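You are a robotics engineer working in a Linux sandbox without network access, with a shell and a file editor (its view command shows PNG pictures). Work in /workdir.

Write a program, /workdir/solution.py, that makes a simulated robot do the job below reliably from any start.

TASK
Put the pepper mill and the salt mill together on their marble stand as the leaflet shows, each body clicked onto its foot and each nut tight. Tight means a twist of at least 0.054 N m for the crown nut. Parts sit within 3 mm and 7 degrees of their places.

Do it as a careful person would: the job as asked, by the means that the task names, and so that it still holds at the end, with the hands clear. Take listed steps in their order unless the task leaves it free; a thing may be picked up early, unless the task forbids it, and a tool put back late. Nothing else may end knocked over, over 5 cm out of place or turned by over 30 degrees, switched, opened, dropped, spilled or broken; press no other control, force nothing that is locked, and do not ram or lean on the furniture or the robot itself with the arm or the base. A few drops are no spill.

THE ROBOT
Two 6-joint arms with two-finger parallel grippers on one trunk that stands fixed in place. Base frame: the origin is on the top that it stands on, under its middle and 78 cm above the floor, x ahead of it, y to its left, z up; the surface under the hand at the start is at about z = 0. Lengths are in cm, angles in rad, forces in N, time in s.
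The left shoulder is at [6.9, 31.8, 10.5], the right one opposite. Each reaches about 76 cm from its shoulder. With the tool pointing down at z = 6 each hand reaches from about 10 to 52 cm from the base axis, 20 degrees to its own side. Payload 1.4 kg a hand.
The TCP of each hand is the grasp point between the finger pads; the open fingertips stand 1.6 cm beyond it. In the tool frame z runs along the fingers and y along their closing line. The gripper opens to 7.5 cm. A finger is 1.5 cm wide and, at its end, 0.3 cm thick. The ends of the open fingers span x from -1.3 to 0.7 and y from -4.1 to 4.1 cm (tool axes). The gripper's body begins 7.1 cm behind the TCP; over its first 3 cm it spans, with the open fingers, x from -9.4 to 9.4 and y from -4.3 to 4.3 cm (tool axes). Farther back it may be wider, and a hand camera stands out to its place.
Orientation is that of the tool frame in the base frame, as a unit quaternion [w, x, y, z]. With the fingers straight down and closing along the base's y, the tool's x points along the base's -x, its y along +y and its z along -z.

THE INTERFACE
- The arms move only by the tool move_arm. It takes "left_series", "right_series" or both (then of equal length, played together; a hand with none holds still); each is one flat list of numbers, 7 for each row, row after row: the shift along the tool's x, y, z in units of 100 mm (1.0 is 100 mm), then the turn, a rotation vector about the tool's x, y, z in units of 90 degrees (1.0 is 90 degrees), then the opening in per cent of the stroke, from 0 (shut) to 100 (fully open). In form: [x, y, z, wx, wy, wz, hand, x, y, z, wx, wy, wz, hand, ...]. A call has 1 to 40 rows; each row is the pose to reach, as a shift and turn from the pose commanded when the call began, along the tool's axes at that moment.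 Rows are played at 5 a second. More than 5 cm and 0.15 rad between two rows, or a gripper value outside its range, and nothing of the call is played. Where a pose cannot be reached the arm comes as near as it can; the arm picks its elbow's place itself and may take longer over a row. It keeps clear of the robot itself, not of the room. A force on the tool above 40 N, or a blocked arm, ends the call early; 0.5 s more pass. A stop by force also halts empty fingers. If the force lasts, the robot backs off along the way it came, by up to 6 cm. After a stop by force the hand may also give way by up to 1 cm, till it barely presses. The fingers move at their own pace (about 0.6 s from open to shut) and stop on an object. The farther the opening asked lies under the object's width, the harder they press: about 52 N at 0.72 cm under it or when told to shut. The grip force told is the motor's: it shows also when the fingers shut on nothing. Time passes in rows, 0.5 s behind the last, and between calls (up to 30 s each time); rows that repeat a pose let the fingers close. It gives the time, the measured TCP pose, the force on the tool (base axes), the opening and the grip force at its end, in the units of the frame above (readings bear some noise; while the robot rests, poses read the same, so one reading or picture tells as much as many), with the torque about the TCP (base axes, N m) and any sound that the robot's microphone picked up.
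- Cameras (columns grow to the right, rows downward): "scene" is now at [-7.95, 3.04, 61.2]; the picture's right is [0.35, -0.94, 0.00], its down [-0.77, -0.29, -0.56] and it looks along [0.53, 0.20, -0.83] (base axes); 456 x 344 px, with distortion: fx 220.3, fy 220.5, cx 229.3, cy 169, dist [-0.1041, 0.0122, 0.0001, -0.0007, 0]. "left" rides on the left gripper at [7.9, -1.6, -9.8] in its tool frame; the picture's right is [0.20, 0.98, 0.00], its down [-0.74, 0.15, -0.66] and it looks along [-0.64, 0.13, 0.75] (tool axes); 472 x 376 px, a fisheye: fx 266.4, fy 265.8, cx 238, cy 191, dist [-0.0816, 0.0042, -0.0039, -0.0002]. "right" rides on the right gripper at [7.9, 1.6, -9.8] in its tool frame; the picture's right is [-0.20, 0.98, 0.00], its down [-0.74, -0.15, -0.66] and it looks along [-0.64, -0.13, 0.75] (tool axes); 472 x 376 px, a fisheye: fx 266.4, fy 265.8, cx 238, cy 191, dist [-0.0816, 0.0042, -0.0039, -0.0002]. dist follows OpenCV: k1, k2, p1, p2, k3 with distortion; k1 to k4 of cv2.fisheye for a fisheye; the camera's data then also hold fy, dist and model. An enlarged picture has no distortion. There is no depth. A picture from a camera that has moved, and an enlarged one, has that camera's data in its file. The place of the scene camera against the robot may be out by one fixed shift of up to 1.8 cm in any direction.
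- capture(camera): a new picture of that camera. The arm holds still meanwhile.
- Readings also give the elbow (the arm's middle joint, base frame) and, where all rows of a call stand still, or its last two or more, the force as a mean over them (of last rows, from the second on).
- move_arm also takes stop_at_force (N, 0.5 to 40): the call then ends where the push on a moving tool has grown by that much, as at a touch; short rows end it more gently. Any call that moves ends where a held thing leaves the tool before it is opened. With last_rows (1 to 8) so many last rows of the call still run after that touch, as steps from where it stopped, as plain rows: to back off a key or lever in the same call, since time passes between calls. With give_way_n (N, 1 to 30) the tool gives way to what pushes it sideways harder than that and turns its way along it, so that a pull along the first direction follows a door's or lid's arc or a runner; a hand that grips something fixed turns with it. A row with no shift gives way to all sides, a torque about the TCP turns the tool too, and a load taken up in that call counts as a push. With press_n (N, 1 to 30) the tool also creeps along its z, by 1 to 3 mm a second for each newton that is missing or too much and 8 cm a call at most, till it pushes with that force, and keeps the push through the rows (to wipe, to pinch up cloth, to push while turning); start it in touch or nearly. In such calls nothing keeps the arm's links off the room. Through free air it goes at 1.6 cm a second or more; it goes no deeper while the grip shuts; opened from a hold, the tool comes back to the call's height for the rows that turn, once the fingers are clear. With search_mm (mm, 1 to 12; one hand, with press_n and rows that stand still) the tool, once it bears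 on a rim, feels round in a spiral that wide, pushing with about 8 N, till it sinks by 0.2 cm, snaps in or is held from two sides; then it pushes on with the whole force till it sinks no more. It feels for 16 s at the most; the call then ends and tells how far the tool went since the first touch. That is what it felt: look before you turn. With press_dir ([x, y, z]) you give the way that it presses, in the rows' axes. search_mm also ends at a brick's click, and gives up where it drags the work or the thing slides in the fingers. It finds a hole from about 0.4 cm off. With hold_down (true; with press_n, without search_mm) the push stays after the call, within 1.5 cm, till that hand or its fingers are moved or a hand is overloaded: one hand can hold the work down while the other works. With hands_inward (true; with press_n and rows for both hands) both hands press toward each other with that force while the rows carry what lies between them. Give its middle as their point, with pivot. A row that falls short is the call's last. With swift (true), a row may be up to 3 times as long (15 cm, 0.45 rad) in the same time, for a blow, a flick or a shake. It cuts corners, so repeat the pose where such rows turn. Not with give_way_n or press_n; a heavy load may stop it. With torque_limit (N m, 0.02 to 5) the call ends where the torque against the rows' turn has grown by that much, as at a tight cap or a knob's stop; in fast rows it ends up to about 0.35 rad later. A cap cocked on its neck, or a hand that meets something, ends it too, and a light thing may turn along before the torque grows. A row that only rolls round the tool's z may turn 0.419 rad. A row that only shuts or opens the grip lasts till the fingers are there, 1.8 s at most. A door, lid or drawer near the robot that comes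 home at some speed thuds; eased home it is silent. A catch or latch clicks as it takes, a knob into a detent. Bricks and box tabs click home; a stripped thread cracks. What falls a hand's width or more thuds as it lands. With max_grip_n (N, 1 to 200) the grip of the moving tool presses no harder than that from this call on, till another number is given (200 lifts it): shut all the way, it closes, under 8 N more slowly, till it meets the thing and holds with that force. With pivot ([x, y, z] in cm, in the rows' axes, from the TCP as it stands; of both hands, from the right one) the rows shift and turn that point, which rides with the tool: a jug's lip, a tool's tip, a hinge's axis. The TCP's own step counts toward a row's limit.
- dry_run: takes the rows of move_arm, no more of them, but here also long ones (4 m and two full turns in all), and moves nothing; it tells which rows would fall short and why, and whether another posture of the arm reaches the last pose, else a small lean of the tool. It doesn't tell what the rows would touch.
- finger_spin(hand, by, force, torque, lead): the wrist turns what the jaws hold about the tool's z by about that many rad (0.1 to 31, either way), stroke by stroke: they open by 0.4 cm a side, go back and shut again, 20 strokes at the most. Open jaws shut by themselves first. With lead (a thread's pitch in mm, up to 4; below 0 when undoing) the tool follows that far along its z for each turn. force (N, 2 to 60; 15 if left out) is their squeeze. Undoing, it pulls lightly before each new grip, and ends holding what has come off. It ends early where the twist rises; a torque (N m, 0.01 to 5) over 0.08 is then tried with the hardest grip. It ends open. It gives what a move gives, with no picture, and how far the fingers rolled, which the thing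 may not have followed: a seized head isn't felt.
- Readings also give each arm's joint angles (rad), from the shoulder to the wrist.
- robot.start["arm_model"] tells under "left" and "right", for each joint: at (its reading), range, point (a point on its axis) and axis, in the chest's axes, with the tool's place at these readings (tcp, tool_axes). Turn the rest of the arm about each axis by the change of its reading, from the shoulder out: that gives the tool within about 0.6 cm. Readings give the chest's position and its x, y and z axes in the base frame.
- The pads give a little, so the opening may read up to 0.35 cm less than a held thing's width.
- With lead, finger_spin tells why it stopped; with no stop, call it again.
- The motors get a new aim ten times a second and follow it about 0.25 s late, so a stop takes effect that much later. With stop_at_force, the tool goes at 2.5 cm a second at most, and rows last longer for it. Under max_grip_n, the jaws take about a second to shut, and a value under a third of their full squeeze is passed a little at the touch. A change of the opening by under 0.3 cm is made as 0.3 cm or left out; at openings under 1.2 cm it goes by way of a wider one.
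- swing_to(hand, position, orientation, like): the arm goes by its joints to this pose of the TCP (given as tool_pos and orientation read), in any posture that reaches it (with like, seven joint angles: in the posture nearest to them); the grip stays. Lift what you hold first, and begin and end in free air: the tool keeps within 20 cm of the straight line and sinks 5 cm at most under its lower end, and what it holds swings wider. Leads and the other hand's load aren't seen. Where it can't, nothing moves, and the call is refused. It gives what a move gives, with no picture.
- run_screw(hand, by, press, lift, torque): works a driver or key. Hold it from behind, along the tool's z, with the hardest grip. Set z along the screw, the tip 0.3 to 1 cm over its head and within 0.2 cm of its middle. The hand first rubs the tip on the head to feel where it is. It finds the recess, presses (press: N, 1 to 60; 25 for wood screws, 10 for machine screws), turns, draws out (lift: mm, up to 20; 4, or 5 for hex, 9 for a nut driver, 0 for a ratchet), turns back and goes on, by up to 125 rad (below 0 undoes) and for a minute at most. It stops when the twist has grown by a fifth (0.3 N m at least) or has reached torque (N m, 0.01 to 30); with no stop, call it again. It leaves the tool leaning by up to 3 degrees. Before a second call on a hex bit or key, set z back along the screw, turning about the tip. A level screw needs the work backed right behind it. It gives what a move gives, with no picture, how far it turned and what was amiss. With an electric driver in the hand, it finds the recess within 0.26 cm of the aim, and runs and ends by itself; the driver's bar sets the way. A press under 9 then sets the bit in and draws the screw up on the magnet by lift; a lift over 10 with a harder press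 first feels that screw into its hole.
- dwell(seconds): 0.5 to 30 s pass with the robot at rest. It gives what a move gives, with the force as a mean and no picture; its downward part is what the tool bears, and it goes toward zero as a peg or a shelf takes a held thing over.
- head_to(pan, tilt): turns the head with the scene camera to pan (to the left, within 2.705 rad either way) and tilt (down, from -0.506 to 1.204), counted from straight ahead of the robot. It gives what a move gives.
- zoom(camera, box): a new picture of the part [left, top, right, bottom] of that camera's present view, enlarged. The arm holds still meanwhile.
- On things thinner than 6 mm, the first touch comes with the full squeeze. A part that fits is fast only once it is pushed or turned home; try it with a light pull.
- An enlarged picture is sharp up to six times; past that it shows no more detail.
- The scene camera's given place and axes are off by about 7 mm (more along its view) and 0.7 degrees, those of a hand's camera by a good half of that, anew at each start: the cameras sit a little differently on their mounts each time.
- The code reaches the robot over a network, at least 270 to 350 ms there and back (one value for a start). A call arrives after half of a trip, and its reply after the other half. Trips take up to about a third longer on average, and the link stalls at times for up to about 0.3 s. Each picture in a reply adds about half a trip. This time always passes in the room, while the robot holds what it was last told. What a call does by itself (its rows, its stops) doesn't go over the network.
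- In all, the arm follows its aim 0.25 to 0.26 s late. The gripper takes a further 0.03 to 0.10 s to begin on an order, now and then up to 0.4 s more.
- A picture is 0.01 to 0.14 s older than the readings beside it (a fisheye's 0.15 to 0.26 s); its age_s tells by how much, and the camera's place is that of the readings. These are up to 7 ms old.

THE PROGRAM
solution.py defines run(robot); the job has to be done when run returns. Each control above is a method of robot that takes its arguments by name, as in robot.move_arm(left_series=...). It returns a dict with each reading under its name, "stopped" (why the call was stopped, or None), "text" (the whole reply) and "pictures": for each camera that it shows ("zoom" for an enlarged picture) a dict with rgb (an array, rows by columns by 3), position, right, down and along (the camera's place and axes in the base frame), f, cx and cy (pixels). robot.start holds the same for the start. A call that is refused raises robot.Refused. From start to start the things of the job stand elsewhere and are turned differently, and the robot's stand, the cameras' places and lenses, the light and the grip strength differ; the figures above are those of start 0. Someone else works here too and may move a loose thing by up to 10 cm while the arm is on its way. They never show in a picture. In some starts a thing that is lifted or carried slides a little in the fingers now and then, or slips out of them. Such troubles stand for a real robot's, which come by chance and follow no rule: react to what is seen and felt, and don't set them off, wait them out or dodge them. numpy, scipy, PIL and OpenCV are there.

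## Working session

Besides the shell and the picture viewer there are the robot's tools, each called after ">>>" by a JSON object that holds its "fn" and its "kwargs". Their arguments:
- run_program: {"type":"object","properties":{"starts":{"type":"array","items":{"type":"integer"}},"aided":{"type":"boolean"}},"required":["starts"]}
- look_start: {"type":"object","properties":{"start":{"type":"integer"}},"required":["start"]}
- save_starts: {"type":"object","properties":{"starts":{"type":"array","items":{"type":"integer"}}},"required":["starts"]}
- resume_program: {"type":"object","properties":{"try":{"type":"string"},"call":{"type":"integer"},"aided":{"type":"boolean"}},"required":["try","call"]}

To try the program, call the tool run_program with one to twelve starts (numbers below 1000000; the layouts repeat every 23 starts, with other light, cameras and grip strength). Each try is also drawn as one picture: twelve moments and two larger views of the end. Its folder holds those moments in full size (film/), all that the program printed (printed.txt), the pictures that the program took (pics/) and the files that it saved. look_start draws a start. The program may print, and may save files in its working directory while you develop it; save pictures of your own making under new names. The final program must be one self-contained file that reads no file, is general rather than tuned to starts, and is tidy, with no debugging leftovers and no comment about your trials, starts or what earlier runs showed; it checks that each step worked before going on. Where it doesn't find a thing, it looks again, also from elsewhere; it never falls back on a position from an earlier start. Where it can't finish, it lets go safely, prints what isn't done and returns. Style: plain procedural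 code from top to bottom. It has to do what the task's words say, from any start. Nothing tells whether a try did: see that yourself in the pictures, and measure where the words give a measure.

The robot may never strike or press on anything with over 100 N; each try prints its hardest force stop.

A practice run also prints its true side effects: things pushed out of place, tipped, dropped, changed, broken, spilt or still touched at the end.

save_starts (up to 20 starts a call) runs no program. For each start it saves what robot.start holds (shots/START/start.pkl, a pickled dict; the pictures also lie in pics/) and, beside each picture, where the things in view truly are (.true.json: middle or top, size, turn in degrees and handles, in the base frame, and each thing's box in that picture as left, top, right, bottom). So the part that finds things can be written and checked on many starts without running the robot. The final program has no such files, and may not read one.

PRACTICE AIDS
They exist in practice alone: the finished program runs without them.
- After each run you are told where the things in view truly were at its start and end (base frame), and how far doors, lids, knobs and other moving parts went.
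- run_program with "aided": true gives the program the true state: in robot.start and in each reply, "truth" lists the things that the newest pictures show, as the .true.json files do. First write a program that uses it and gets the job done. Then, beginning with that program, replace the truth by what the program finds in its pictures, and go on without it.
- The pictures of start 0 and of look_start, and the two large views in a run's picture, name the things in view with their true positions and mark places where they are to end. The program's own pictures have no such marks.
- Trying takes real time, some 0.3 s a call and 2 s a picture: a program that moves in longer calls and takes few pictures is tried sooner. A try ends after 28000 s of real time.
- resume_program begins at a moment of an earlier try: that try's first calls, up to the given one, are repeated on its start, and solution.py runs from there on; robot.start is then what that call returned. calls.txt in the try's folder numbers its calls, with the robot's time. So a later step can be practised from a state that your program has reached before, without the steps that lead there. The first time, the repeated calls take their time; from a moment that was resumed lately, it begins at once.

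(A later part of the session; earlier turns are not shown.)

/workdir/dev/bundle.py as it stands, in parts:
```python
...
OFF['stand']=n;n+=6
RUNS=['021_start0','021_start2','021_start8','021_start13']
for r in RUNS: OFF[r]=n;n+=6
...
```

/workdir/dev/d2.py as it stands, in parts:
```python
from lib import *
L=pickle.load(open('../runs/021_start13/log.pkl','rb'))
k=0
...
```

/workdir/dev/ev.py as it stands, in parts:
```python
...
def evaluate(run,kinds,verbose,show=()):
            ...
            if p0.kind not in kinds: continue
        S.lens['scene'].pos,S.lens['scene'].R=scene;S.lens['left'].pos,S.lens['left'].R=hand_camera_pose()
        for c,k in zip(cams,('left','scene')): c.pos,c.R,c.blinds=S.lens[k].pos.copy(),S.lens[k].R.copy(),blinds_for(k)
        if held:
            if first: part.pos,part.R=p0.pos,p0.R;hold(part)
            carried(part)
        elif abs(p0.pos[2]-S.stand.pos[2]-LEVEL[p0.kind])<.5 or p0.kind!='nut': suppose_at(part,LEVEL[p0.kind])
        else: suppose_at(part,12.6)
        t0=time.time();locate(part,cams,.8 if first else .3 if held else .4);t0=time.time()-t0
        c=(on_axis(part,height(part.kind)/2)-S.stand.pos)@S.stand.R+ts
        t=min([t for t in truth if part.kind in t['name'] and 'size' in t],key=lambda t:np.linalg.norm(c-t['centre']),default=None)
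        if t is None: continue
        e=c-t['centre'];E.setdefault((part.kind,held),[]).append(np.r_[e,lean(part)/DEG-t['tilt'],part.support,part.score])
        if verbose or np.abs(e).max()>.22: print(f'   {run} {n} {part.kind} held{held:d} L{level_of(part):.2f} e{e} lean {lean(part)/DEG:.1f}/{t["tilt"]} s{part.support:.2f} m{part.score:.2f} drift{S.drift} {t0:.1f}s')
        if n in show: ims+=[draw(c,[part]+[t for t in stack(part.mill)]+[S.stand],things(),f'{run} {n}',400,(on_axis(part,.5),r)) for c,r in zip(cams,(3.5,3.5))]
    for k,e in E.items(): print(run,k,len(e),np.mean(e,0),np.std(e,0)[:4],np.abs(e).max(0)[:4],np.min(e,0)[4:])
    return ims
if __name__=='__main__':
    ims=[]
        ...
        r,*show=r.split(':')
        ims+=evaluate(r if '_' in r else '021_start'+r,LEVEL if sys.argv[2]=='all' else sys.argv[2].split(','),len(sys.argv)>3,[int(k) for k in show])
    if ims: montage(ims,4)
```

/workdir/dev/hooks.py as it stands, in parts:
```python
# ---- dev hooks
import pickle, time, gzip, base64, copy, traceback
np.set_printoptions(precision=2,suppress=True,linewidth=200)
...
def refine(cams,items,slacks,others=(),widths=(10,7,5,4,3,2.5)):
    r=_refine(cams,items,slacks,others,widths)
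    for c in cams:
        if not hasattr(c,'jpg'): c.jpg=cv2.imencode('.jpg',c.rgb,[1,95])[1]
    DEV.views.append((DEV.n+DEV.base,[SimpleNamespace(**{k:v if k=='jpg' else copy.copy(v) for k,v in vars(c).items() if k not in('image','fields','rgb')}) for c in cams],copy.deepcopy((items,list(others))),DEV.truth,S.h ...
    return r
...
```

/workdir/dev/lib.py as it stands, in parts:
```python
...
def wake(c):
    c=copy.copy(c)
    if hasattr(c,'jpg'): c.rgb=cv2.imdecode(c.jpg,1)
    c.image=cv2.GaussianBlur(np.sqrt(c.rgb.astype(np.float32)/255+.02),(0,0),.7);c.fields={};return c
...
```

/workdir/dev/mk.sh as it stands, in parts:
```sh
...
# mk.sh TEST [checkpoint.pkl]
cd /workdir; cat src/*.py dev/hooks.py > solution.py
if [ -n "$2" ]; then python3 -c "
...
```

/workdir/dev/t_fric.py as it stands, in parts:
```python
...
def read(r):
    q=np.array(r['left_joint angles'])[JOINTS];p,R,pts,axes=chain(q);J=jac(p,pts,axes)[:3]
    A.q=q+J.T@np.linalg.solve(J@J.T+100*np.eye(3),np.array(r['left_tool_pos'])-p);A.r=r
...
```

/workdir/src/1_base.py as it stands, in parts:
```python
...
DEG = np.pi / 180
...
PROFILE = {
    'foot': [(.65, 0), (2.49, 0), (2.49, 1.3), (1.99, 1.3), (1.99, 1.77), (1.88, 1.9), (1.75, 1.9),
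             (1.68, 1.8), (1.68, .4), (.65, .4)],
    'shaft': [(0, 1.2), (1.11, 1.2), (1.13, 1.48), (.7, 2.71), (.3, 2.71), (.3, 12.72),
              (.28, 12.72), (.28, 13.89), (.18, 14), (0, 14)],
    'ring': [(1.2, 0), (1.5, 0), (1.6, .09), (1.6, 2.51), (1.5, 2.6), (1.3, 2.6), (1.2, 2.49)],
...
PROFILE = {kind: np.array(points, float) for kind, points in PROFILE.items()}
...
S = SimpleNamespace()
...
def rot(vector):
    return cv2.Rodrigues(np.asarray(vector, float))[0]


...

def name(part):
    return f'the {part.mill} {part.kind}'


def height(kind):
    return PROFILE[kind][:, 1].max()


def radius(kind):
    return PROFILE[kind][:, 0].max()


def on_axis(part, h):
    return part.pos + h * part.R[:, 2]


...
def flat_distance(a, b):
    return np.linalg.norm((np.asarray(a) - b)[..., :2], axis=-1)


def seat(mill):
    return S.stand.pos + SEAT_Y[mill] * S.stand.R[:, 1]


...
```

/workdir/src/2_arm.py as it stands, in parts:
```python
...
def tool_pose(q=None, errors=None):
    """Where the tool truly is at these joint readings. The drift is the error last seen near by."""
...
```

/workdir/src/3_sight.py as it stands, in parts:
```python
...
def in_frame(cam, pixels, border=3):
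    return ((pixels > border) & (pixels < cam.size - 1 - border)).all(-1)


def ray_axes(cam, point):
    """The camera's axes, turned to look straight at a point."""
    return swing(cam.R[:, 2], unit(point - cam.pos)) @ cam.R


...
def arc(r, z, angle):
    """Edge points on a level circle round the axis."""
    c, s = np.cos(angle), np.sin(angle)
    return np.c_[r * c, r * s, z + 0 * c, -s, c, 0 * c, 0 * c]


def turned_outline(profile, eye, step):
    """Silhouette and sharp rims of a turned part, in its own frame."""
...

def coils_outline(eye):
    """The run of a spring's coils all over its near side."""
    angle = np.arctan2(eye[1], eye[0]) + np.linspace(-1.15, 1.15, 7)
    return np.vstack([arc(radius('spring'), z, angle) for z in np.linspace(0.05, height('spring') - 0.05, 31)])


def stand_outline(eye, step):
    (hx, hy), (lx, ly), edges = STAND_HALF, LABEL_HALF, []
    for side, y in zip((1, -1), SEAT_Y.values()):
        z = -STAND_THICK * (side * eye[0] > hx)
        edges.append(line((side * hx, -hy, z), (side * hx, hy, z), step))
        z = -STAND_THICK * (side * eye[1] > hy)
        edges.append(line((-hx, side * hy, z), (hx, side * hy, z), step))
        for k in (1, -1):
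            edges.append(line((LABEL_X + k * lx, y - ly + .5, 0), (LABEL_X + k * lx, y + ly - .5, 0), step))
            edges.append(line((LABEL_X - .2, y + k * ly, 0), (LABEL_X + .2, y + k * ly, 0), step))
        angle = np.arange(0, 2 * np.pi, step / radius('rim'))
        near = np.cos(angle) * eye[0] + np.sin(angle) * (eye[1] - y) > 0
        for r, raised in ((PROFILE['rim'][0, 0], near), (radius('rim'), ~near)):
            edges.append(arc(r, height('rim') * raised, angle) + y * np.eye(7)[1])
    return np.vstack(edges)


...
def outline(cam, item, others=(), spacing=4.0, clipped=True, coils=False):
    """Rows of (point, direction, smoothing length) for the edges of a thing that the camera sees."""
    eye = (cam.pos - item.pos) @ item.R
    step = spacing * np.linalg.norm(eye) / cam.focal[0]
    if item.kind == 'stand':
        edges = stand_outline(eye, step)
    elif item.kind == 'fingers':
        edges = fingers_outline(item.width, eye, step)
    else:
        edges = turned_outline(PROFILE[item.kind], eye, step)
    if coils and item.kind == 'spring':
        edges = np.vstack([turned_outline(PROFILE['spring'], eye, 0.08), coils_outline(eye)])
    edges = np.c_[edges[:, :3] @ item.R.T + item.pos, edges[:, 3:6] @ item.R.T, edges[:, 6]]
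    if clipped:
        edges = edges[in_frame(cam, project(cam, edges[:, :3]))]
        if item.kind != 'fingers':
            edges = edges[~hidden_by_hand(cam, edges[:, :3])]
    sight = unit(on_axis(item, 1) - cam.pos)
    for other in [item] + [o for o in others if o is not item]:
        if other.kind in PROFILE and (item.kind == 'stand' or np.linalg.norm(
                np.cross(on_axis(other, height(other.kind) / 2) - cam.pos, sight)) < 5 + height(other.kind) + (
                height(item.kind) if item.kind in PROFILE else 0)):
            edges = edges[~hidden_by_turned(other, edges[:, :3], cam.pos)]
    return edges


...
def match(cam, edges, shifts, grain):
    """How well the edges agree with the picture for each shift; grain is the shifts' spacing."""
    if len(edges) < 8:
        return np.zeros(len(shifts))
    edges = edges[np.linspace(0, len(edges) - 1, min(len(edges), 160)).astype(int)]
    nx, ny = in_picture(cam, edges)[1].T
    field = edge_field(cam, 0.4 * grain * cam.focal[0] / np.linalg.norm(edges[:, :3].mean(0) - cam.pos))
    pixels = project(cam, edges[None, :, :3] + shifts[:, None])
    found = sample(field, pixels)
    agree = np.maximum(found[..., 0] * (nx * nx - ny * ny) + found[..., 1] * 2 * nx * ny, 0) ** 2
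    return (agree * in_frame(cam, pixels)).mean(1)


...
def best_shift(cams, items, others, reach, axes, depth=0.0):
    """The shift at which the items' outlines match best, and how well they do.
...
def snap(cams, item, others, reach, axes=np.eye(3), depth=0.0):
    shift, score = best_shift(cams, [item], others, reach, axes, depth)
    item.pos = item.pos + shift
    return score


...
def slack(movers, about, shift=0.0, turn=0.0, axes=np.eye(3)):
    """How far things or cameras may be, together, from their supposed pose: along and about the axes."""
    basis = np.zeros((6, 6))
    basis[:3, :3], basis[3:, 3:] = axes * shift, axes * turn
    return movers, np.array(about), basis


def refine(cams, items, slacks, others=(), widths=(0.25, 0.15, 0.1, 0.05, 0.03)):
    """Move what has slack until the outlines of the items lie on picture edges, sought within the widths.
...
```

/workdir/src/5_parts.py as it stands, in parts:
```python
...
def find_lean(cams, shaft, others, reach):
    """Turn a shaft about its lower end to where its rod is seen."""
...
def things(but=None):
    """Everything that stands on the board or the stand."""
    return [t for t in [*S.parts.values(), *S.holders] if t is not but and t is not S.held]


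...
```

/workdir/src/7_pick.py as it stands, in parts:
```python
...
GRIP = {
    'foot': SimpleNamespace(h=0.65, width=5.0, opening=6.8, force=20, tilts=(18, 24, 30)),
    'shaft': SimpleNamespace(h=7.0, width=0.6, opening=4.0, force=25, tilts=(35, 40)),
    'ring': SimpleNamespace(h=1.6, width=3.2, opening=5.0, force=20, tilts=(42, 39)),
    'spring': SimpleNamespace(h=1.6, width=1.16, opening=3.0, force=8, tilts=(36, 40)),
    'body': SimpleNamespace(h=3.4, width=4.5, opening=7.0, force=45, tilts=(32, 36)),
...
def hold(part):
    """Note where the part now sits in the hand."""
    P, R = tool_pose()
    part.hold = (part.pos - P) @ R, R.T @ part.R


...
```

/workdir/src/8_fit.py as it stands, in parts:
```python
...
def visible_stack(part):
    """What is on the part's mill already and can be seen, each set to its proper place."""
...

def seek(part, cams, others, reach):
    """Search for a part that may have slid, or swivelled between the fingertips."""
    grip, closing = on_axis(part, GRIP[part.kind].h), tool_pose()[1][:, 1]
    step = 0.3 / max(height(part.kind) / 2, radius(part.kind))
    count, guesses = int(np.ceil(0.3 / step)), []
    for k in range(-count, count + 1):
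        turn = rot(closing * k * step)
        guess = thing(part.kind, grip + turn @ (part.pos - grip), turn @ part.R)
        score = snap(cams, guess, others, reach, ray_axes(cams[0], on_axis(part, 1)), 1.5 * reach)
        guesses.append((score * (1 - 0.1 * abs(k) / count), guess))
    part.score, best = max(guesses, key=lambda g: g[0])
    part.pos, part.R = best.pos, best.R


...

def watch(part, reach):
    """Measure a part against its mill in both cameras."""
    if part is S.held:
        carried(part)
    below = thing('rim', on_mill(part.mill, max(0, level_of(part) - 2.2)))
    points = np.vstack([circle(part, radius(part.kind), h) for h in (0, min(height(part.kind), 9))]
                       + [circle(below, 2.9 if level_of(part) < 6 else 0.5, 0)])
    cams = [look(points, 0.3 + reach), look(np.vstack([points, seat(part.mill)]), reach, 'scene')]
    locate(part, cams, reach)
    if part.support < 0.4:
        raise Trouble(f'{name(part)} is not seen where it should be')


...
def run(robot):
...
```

View /workdir/dev/a.png

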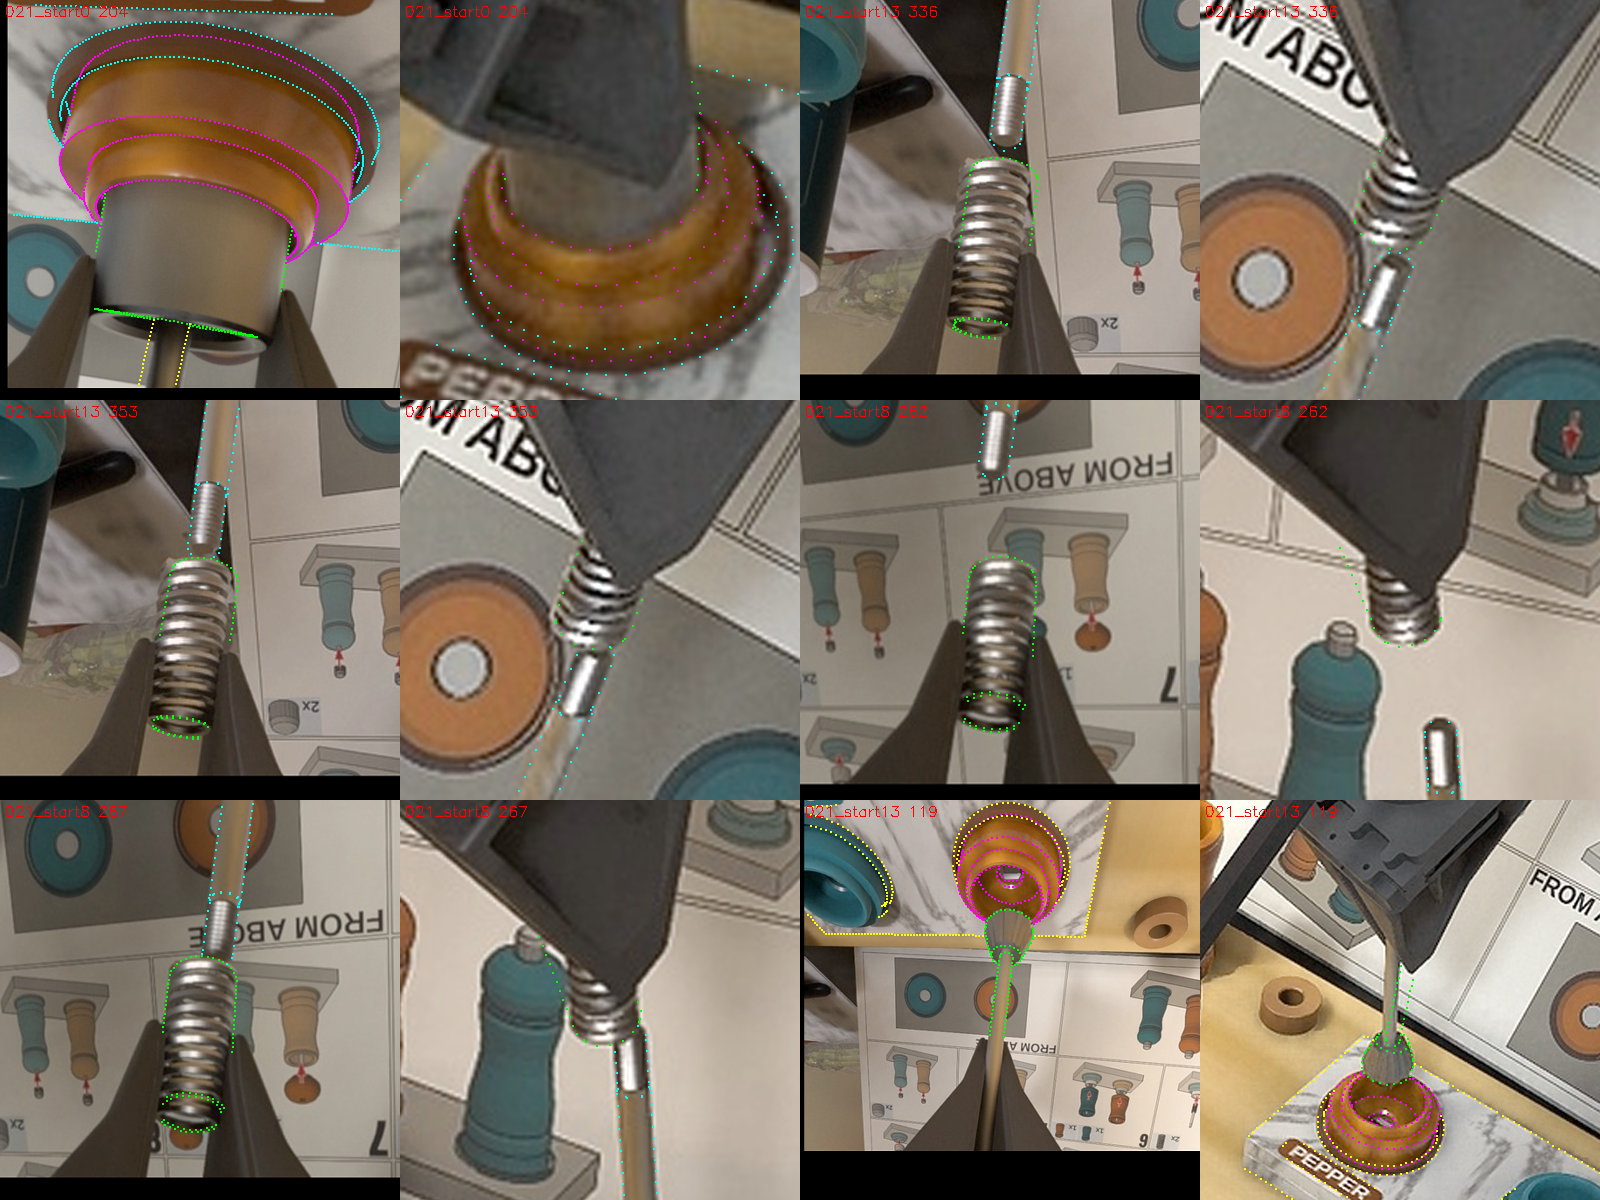

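```bash
cd /workdir; python3 - <<'E'
p='src/8_fit.py';s=open(p).read()
a=s.index("def seek(");b=s.index("def watch(")
s=s[:a]+'''def swivelled(part, cams, others):
    """Other poses that a part may have taken by swivelling between the fingertips."""
    if part.kind == 'shaft':
        guess = copy(part)
        find_lean(cams, guess, others, 0.25)
        return [guess]
    grip, closing = on_axis(part, GRIP[part.kind].h), tool_pose()[1][:, 1]
    turns = [rot(closing * angle * DEG) for angle in (-9, 9) if part.kind != 'spring']
    return [copy(part, pos=grip + turn @ (part.pos - grip), R=turn @ part.R) for turn in turns]


def locate(part, cams, reach):
    """Fit a part, its mill and the hand camera's pose to a picture from each camera."""
    hand, scene = cams
    fixed = visible_stack(part)
    others = fixed + [t for t in things(part) if flat_distance(t.pos, seat(part.mill)) > 1]
    rods = [t for t in fixed if t.kind == 'shaft']

    def fit(guess, reach):
        guess.score = snap(cams, guess, others, reach, ray_axes(hand, on_axis(guess, 1)), 1.5 * reach)
        grip = on_axis(guess, GRIP[part.kind].h)
        refine(cams, [guess] + fixed + [S.stand],
               [slack([guess], grip, 0.15, [.03, .1, .03], tool_pose()[1]),
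                slack([hand, guess] if part is S.held else [hand], grip, 0.2, 0.006), slack([scene], grip, 0.03),
                *[slack([t], t.pos, [.06, .06, .02], np.array([.015, .015, 0]) * (t.kind == 'shaft')) for t in fixed]],
               others)
        return guess

    for rod in rods:
        find_lean([scene], rod, others + [part], 0.035)
    shift = best_shift([hand], fixed + [S.stand], others + [part], reach + 0.2, ray_axes(hand, part.pos))[0]
    hand.pos = hand.pos - shift
    first = fit(copy(part, pos=part.pos - shift * (part is S.held), held=part is S.held), reach)
    best = first
    if first.support < 0.86:
        rivals = [fit(guess, 0.4) for guess in swivelled(first, cams, others)]
        best = fit(max([first] + rivals, key=lambda guess: guess.support + 0.04 * (guess is first)), 0.1)
    part.pos, part.R, part.support, part.score = best.pos, best.R, best.support, best.score
    R = hand.R @ S.mount.R.T
    part.hold = (part.pos - hand.pos) @ R + S.mount.pos, R.T @ part.R
    P, R = tool_pose()
    S.drift = S.drift + part.pos - P - R @ part.hold[0]


'''+s[b:]
open(p,'w').write(s)
p='src/1_base.py';s=open(p).read()
s=s.replace('''def name(part):''','''def copy(item, **changes):
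    return SimpleNamespace(**{**vars(item), **changes})


def name(part):''')
open(p,'w').write(s)
p='src/3_sight.py';s=open(p).read()
a=s.index("def coils_outline(");b=s.index("def stand_outline(")
s=s[:a]+'''def spring_outline(eye, step, coils, held):
    """A spring's edges. With coils, also their run over its near side and, marked -1, their absence below it.

    The upper end of a held spring is left out, for it is easily mistaken for a coil.
    """
    edges = turned_outline(PROFILE['spring'], eye, 0.08 if coils else step)
    if not coils:
        return edges[edges[:, 2] < (2.5 if held else 3)]
    angle = np.arctan2(eye[1], eye[0]) + np.linspace(-1.15, 1.15, 7)
    runs = [arc(radius('spring'), z, angle) for z in np.linspace(0.05, height('spring') - 0.05, 24)]
    gaps = [arc(radius('spring'), z, angle) - np.eye(7)[6] for z in np.linspace(-0.1, -0.3, 6)]
    return np.vstack([edges] + runs + gaps)


'''+s[b:]
s=s.replace('''    else:
        edges = turned_outline(PROFILE[item.kind], eye, step)
    if coils and item.kind == 'spring':
        edges = np.vstack([turned_outline(PROFILE['spring'], eye, 0.08), coils_outline(eye)])
''','''    elif item.kind == 'spring':
        edges = spring_outline(eye, step, coils, getattr(item, 'held', False))
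    else:
        edges = turned_outline(PROFILE[item.kind], eye, step)
''')
s=s.replace("    return (agree * in_frame(cam, pixels)).mean(1)","    return (agree * in_frame(cam, pixels) * np.where(edges[:, 6] < 0, -1, 1)).mean(1)")
open(p,'w').write(s)
import re
for f in ('dev/lib.py','dev/hooks.py'):
    s=open(f).read();s=s.replace('copy.copy(','pycopy.copy(').replace('copy.deepcopy(','pycopy.deepcopy(').replace(',copy\n',',copy as pycopy\n').replace(' copy, traceback',' copy as pycopy, traceback');open(f,'w').write(s)
s=open('dev/ev.py').read()
s=s.replace("        t0=time.time();locate","        if run.endswith('t8') and 340<n<395: continue\n        t0=time.time();locate")
open('dev/ev.py','w').write(s)
E
head -3 dev/lib.py; cd dev; export OMP_NUM_THREADS=1 OPENBLAS_NUM_THREADS=1; time (python3 ev.py 0,2,8 ring,spring,shaft > e1.txt 2>&1 &  python3 ev.py 13 ring,spring,shaft > e2.txt 2>&1; wait); cat e1.txt e2.txt | cut -c1-150 | sed 's/021_start//'
```

```text
import sys,glob,pickle,numpy as np,cv2,copy as pycopy
from types import SimpleNamespace as NS
exec(compile(''.join(open(f).read() for f in sorted(glob.glob('/workdir/src/*.py'))),'src','exec'),globals())
   0 158 shaft held1 L1.26 e[-0.21  0.09  0.25] lean 2.0/1 s0.91 m0.56 drift[ 0.1  -0.26 -0.03] 0.4s
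0 ('shaft', True) 12 [-0.05 -0.02  0.09 -0.03  0.92  0.53] [0.05 0.04 0.06 0.46] [0.21 0.09 0.25 0.95] [0.87 0.42]
0 ('shaft', False) 2 [-0.04  0.    0.03  0.4   0.94  0.48] [0.02 0.   0.01 0.04] [0.05 0.01 0.05 0.44] [0.94 0.41]
0 ('ring', True) 4 [-0.03  0.01 -0.   -0.02  0.86  0.63] [0.03 0.03 0.05 0.49] [0.07 0.05 0.06 0.8 ] [0.77 0.57]
0 ('ring', False) 1 [-0.05  0.01 -0.05  1.96  0.73  0.55] [0. 0. 0. 0.] [0.05 0.01 0.05 1.96] [0.73 0.55]
2 ('shaft', True) 14 [0.02 0.   0.03 0.15 0.9  0.51] [0.03 0.04 0.02 0.51] [0.08 0.08 0.07 0.92] [0.86 0.44]
2 ('shaft', False) 2 [-0.   -0.02  0.01  0.1   0.92  0.53] [0.01 0.01 0.01 0.07] [0.01 0.04 0.02 0.17] [0.92 0.52]
2 ('ring', True) 5 [ 0.03  0.03 -0.03  1.13  0.92  0.65] [0.03 0.02 0.06 0.85] [0.07 0.06 0.08 2.75] [0.87 0.6 ]
2 ('ring', False) 1 [-0.06  0.07 -0.01  0.85  0.93  0.58] [0. 0. 0. 0.] [0.06 0.07 0.01 0.85] [0.93 0.58]
   8 117 shaft held1 L1.44 e[-0.17 -0.07  0.24] lean 1.0/1 s0.87 m0.57 drift[ 0.2   0.12 -0.01] 0.5s
   8 304 spring held1 L13.44 e[-0.26 -0.02  0.24] lean 2.2/1 s0.89 m0.24 drift[0.23 0.03 0.22] 0.4s
   8 310 spring held1 L13.41 e[-0.26  0.04  0.2 ] lean 3.6/2 s0.90 m0.24 drift[0.32 0.18 0.2 ] 0.5s
   8 338 spring held1 L13.39 e[-0.26 -0.01  0.26] lean 10.3/9 s0.89 m0.25 drift[0.13 0.13 0.24] 0.6s
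   8 416 spring held1 L13.39 e[-0.06 -0.05  0.29] lean 2.8/2 s0.93 m0.23 drift[0.25 0.09 0.36] 0.6s
8 ('shaft', True) 11 [-0.08  0.    0.09 -0.33  0.93  0.53] [0.04 0.04 0.05 0.25] [0.17 0.07 0.24 0.8 ] [0.87 0.46]
8 ('shaft', False) 2 [-0.06  0.01  0.03  0.54  0.93  0.51] [0.01 0.01 0.01 0.28] [0.08 0.02 0.04 0.82] [0.92 0.51]
8 ('ring', True) 16 [-0.03 -0.02  0.01  0.74  0.93  0.65] [0.05 0.03 0.05 1.85] [0.1  0.06 0.09 7.52] [0.87 0.48]
8 ('ring', False) 2 [-0.08  0.01  0.01  0.87  0.87  0.67] [0.02 0.   0.02 0.67] [0.1  0.01 0.03 1.54] [0.83 0.56]
8 ('spring', True) 32 [-0.09  0.02  0.14  1.1   0.89  0.24] [0.09 0.04 0.06 1.01] [0.26 0.14 0.29 3.27] [0.79 0.2 ]
8 ('spring', False) 1 [-0.02 -0.06  0.    0.37  0.81  0.31] [0. 0. 0. 0.] [0.02 0.06 0.   0.37] [0.81 0.31]
   13 317 spring held0 L2.00 e[ 0.78 -0.52 -1.  ] lean 2.1/0 s0.74 m0.28 drift[-0.03 -0.04 -0.13] 1.3s
13 ('shaft', True) 21 [ 0.01 -0.03  0.04 -0.08  0.93  0.49] [0.04 0.04 0.04 0.53] [0.09 0.09 0.11 1.11] [0.9  0.36]
13 ('shaft', False) 2 [-0.02 -0.02  0.01  0.22  0.93  0.45] [0.02 0.03 0.03 0.02] [0.04 0.04 0.04 0.24] [0.92 0.44]
13 ('ring', True) 9 [-0.02 -0.04 -0.01  0.42  0.93  0.65] [0.04 0.03 0.04 0.28] [0.09 0.08 0.07 0.97] [0.89 0.58]
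13 ('ring', False) 2 [-0.06 -0.08 -0.03  1.11  0.9   0.69] [0.01 0.02 0.02 0.83] [0.07 0.11 0.04 1.94] [0.84 0.57]
13 ('spring', True) 22 [ 0.07 -0.11  0.02  1.74  0.91  0.28] [0.1  0.04 0.09 2.25] [0.22 0.16 0.14 6.99] [0.79 0.23]
13 ('spring', False) 2 [ 0.39 -0.29 -0.5   1.29  0.78  0.33] [0.39 0.22 0.5  0.8 ] [0.78 0.52 1.   2.09] [0.74 0.28]
real	1m29.033s
user	2m7.550s
sys	0m3.225s
```

```bash
cd /workdir/dev; export OMP_NUM_THREADS=1 OPENBLAS_NUM_THREADS=1; python3 - <<'E'
import io,contextlib
s=open('ev.py').read().split("if __name__")[0].replace('(3.5,3.5)','(2.2,2.2)')
exec(s)
with contextlib.redirect_stdout(io.StringIO()):
    ims=evaluate('021_start13',['spring'],0,[306,336,372])+evaluate('021_start8',['spring'],0,[267,304,416])
montage(ims,4)
E
```

```text
(no output)
```

View /workdir/dev/a.png

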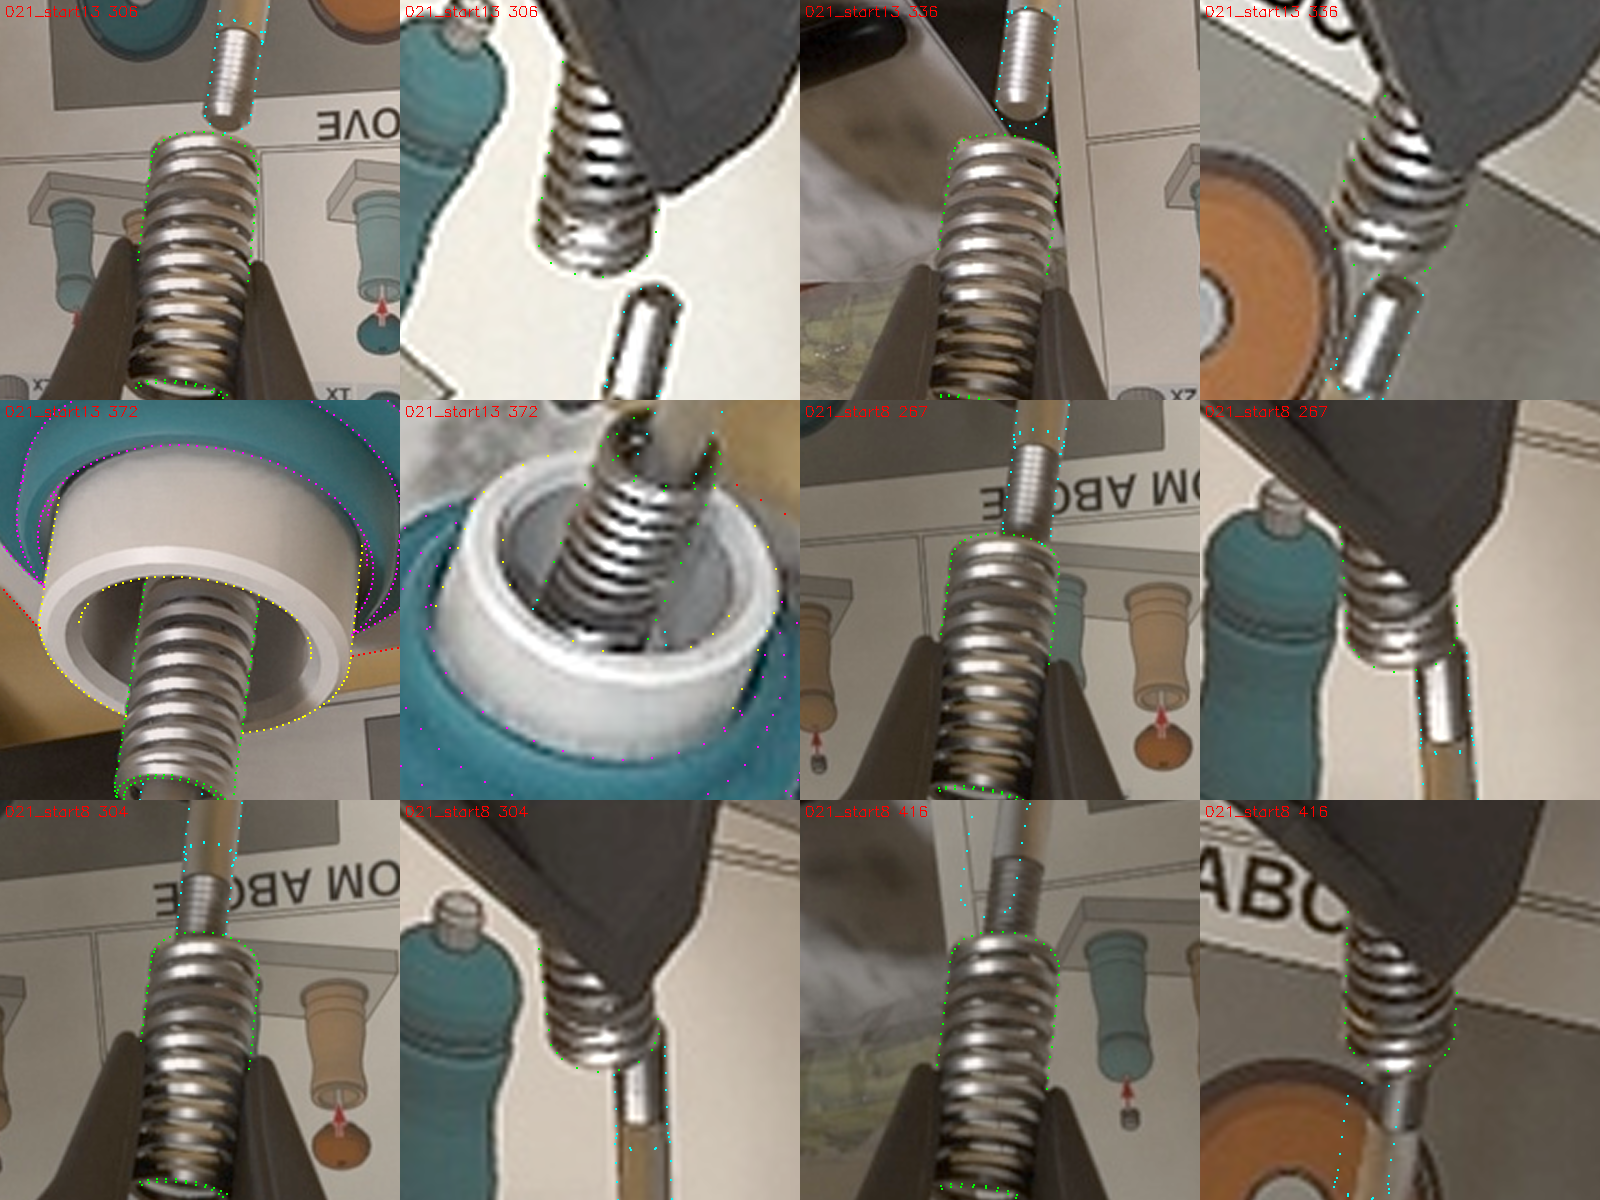

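```bash
cd /workdir; grep -A200 "install salt body" runs/021_start13/trace.txt | cut -c1-170 | sed 's/tip \[[^]]*\]//; s/lean \[[^]]*\]//' | grep -v sight | head -90
```

```text
[406 788s] #### install salt body
[415 807s] trim [0.09 0.11] -> [ 0.03 -0.06] 1
[417 811s] == picked the salt body 4.51 heading -2
[417 811s] fit heading -15
[420 816s] watch body d [ 0.15 -0.18  0.23] L 14.64 off [-0.03 -0.19]   s 0.74 | T [39.7, 20.2, 24.1] y-103 t1 L14.4
[423 821s] watch body d [-0.02  0.11 -0.14] L 2.81 off [-0.27  0.27]  tip  s 0.9 | T [39.4, 20.6, 12.5] y-102 t1 L2.7
[425 830s] trim [ 0.34 -0.29] -> [ 0.08 -0.06] 2
[427 830s] watch body d [-0.09 -0.07 -0.03] L 2.9 off [-0.09 -0.03]  tip  s 0.91 | T [39.5, 20.4, 12.5] y-103 t0 L2.8
[429 838s] trim [0.16 0.01] -> [ 0.12 -0.02] 2
[431 838s] watch body d [ 0.02  0.03 -0.01] L 2.91 off [-0.03  0.03]  tip  s 0.9 | T [39.6, 20.4, 12.6] y-103 t0 L2.8
[432 843s] dip 1.56 1.39
[434 843s] watch body d [-0.02  0.01  0.1 ] L 1.59 off [-0.15  0.1 ]  tip  s 0.85 | T [39.7, 20.4, 11.2] y-103 t3 L1.4
[442 856s]    TEXT heard: snap
[447 861s] watch body d [-0.03  0.03  0.02] L 1.32 off [-0.03  0.03]  tip  s 0.88 | T [39.6, 20.4, 11.0] y-102 t0 L1.3
[447 861s] #### install pepper head
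[452 876s] dip -0.35 -0.03
[454 880s] == picked the pepper head 5.02 heading -2
[454 880s] fit heading -29
[457 886s] watch head d [0.19 0.05 0.06] L 14.5 off [0.12 0.21]   s 0.95 | T [39.7, 30.3, 21.6] y-117 t1 L14.3
[460 896s] trim [-0.12 -0.11] -> [-0.03 -0.07] 2
[462 896s] watch head d [-0.03 -0.08 -0.17] L 13.39 off [-0.07 -0.14]   s 0.86 | T [39.5, 30.0, 20.7] y-116 t3 L13.3
[465 906s] trim [-0.55 -0.16] -> [0.06 0.09] 2
[467 906s] watch head d [0.06 0.02 0.03] L 14.15 off [-0.24 -0.21]   s 0.88 | T [39.3, 30.0, 21.4] y-117 t2 L14.0
[468 910s] dip 1.7 1.68
[470 910s] watch head d [-0.12 -0.04 -0.02] L 12.42 off [ 0.15 -0.15]   s 0.86 | T [39.8, 30.0, 19.7] y-117 t5 L12.1
[473 913s] watch head d [ 0.14 -0.06  0.01] L 10.67 off [0.02 0.02]   s 0.89 | T [39.7, 30.1, 18.0] y-117 t2 L10.6
[474 918s] trim [-0.23 -0.04] -> [-0.    0.02] 1
[476 918s] watch head d [-0.    0.06 -0.01] L 10.6 off [-0.19  0.02]   s 0.94 | T [39.3, 30.1, 17.9] y-117 t2 L10.5
[477 923s] dip 1.85 1.61
[479 923s] watch head d [-0.08 -0.02  0.12] L 9.09 off [0.03 0.01]   s 0.92 | T [39.7, 30.1, 16.3] y-117 t4 L8.8
[483 928s] watch head d [ 0.1  -0.    0.12] L 9.02 off [ 0.1 -0. ]   s 0.94 | T [39.6, 30.1, 16.2] y-117 t0 L8.9
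[483 928s] #### install salt head
[489 948s] trim [ 0.3  -0.09] -> [ 0.03 -0.05] 2
[491 953s] == picked the salt head 5.0 heading 89
[491 953s] fit heading -35
[494 961s] watch head d [ 0.48 -0.05  0.14] L 14.43 off [0.13 0.14]   s 0.88 | T [39.7, 20.6, 21.7] y147 t0 L14.4
[497 971s] trim [-0.02 -0.16] -> [ 0.05 -0.12] 2
[499 971s] watch head d [-0.17 -0.23 -0.23] L 13.5 off [-0.26 -0.18]   s 0.85 | T [39.2, 20.3, 20.8] y147 t2 L13.5
[501 980s] trim [0.27 0.12] -> [ 0.04 -0.03] 2
[503 980s] watch head d [0.01 0.   0.01] L 13.51 off [-0.02 -0.02]   s 0.84 | T [39.4, 20.5, 20.8] y147 t1 L13.5
[504 983s] dip 1.06 0.96
[506 983s] watch head d [-0.04  0.01  0.03] L 12.57 off [ 0.19 -0.05]   s 0.85 | T [39.7, 20.4, 19.9] y147 t3 L12.5
[509 986s] watch head d [ 0.07 -0.06 -0.04] L 10.52 off [-0.01  0.  ]   s 0.82 | T [39.6, 20.5, 17.8] y146 t2 L10.5
[510 991s] dip 1.77 1.59
[512 991s] watch head d [-0.23  0.08  0.02] L 8.93 off [ 0.1  -0.04]   s 0.79 | T [39.9, 20.4, 16.3] y146 t3 L8.8
[516 996s] watch head d [-0.02 -0.04  0.01] L 8.91 off [-0.02 -0.04]   s 0.91 | T [39.5, 20.4, 16.2] y146 t0 L8.9
[516 996s] #### install pepper nut
[521 1011s] trim [-0.26  0.07] -> [0.06 0.06] 1
[522 1012s] dip -0.32 -0.2
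[524 1017s] == picked the pepper nut 1.62 heading -13
[524 1017s] fit heading -19
[527 1022s] watch nut d [ 0.04  0.11 -0.03] L 15.11 off [0.08 0.21]   s 0.86 | T [39.7, 30.3, 21.4] y-95 t1 L15.0
[530 1032s] trim [ 0.04 -0.13] -> [0.09 0.01] 2
[532 1032s] watch nut d [ 0.   -0.09 -0.07] L 13.63 off [-0.25 -0.11]   s 0.92 | T [39.4, 30.0, 20.0] y-95 t1 L13.6
[534 1041s] trim [0.12 0.11] -> [0.11 0.03] 2
[536 1041s] watch nut d [ 0.01  0.06 -0.01] L 13.66 off [-0.25  0.03]   s 0.89 | T [39.4, 30.1, 20.1] y-95 t1 L13.7
[538 1049s] trim [ 0.11 -0.03] -> [0.06 0.01] 2
[540 1049s] watch nut d [0.   0.02 0.01] L 13.69 off [-0.2   0.02]   s 0.92 | T [39.4, 30.1, 20.1] y-95 t1 L13.7
[541 1053s] dip 1.04 0.85
[543 1053s] watch nut d [-0.02 -0.06  0.01] L 12.84 off [0.05 0.01]   s 0.95 | T [39.7, 30.1, 19.2] y-95 t1 L12.8
[546 1070s] stroke 0 -0.21 1.62 [0.07, -0.06, 0.05] [-3.1, -1.3, -1.1]
[548 1084s] stroke 1 -0.21 1.62 [0.02, -0.08, 0.03] [-3.7, -2.1, 0.5]
[550 1097s] stroke 2 -0.19 1.62 [0.04, -0.03, 0.07] [-3.3, -2.0, -0.5]
[552 1097s] watch nut d [-0.12  0.01 -0.11] L 12.74 off [-0.07  0.03]   s 0.88 | T [39.5, 30.1, 19.1] y-90 t1 L12.7
[554 1112s] stroke 3 -0.22 1.65 [0.03, -0.03, 0.07] [-3.7, -1.3, -1.3]
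[556 1125s] stroke 4 -0.221 1.59 [0.01, -0.05, 0.05] [-3.2, -1.6, 0.7]
[558 1138s] stroke 5 -0.239 1.62 [0.08, -0.03, 0.05] [-3.6, -2.4, 0.0]
[560 1138s] watch nut d [ 0.02 -0.04 -0.07] L 12.66 off [-0.05 -0.01]   s 0.93 | T [39.5, 30.1, 19.0] y-53 t0 L12.7
[562 1153s] stroke 6 -0.239 1.62 [0.08, -0.03, 0.06] [-3.5, -1.7, -0.8]
[564 1166s] stroke 7 -0.218 1.65 [-0.02, 0.05, 0.03] [-2.6, -1.5, -0.7]
[566 1180s] stroke 8 -0.169 1.62 [0.03, -0.06, 0.05] [-2.6, -1.9, -0.3]
[568 1180s] watch nut d [ 0.03 -0.06 -0.1 ] L 12.57 off [-0.02 -0.08]   s 0.92 | T [39.6, 30.1, 18.9] y-17 t0 L12.6
[570 1195s] stroke 9 -0.22 1.62 [0.07, -0.02, 0.08] [-3.0, -1.5, 0.1]
[572 1208s] stroke 10 -0.24 1.62 [0.01, 0.01, -0.01] [-2.9, -0.2, 0.6]
[574 1221s] stroke 11 -0.259 1.62 [0.05, -0.02, 0.02] [-3.6, -1.3, 0.1]
[576 1221s] watch nut d [ 0.    0.01 -0.11] L 12.46 off [-0.01 -0.07]   s 0.92 | T [39.6, 30.0, 18.9] y20 t0 L12.5
[578 1236s] stroke 12 -0.24 1.62 [0.08, -0.04, 0.05] [-2.6, -0.7, 0.2]
[580 1249s] stroke 13 -0.289 1.62 [0.09, -0.03, 0.06] [-4.0, -1.6, 0.5]
[582 1263s] stroke 14 -0.24 1.59 [0.07, -0.03, 0.05] [-3.2, -2.3, 0.4]
[584 1263s] watch nut d [-0.04  0.05 -0.1 ] L 12.36 off [-0.05 -0.02]   s 0.93 | T [39.5, 30.0, 18.8] y57 t0 L12.4
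[586 1277s] stroke 15 -0.261 1.62 [0.02, -0.05, 0.05] [-4.2, -1.8, 0.1]
[588 1291s] stroke 16 -0.26 1.62 [0.08, -0.08, 0.04] [-3.7, -1.3, -0.2]
[590 1304s] stroke 17 -0.239 1.62 [0.02, 0.0, 0.07] [-3.5, -1.8, 0.4]
[592 1304s] watch nut d [-0.03 -0.06 -0.09] L 12.27 off [-0.08 -0.08]   s 0.93 | T [39.5, 30.0, 18.7] y93 t0 L12.3
[594 1319s] stroke 18 -0.26 1.62 [0.06, -0.03, 0.07] [-3.5, -1.3, 0.5]
[596 1333s] stroke 19 -0.19 1.62 [0.1, -0.07, 0.03] [-3.6, -0.8, 0.1]
[598 1346s] stroke 20 -0.269 1.65 [0.07, -0.06, 0.09] [-3.3, -1.5, 0.4]
[600 1346s] watch nut d [ 0.07  0.04 -0.04] L 12.24 off [-0.01 -0.05]   s 0.93 | T [39.6, 30.1, 18.6] y-103 t0 L12.2
[602 1361s] stroke 21 -0.269 1.62 [0.07, -0.06, 0.07] [-3.4, -1.0, -0.3]
[604 1374s] stroke 22 -0.31 1.62 [0.07, -0.03, 0.07] [-4.0, -0.9, -0.7]
```

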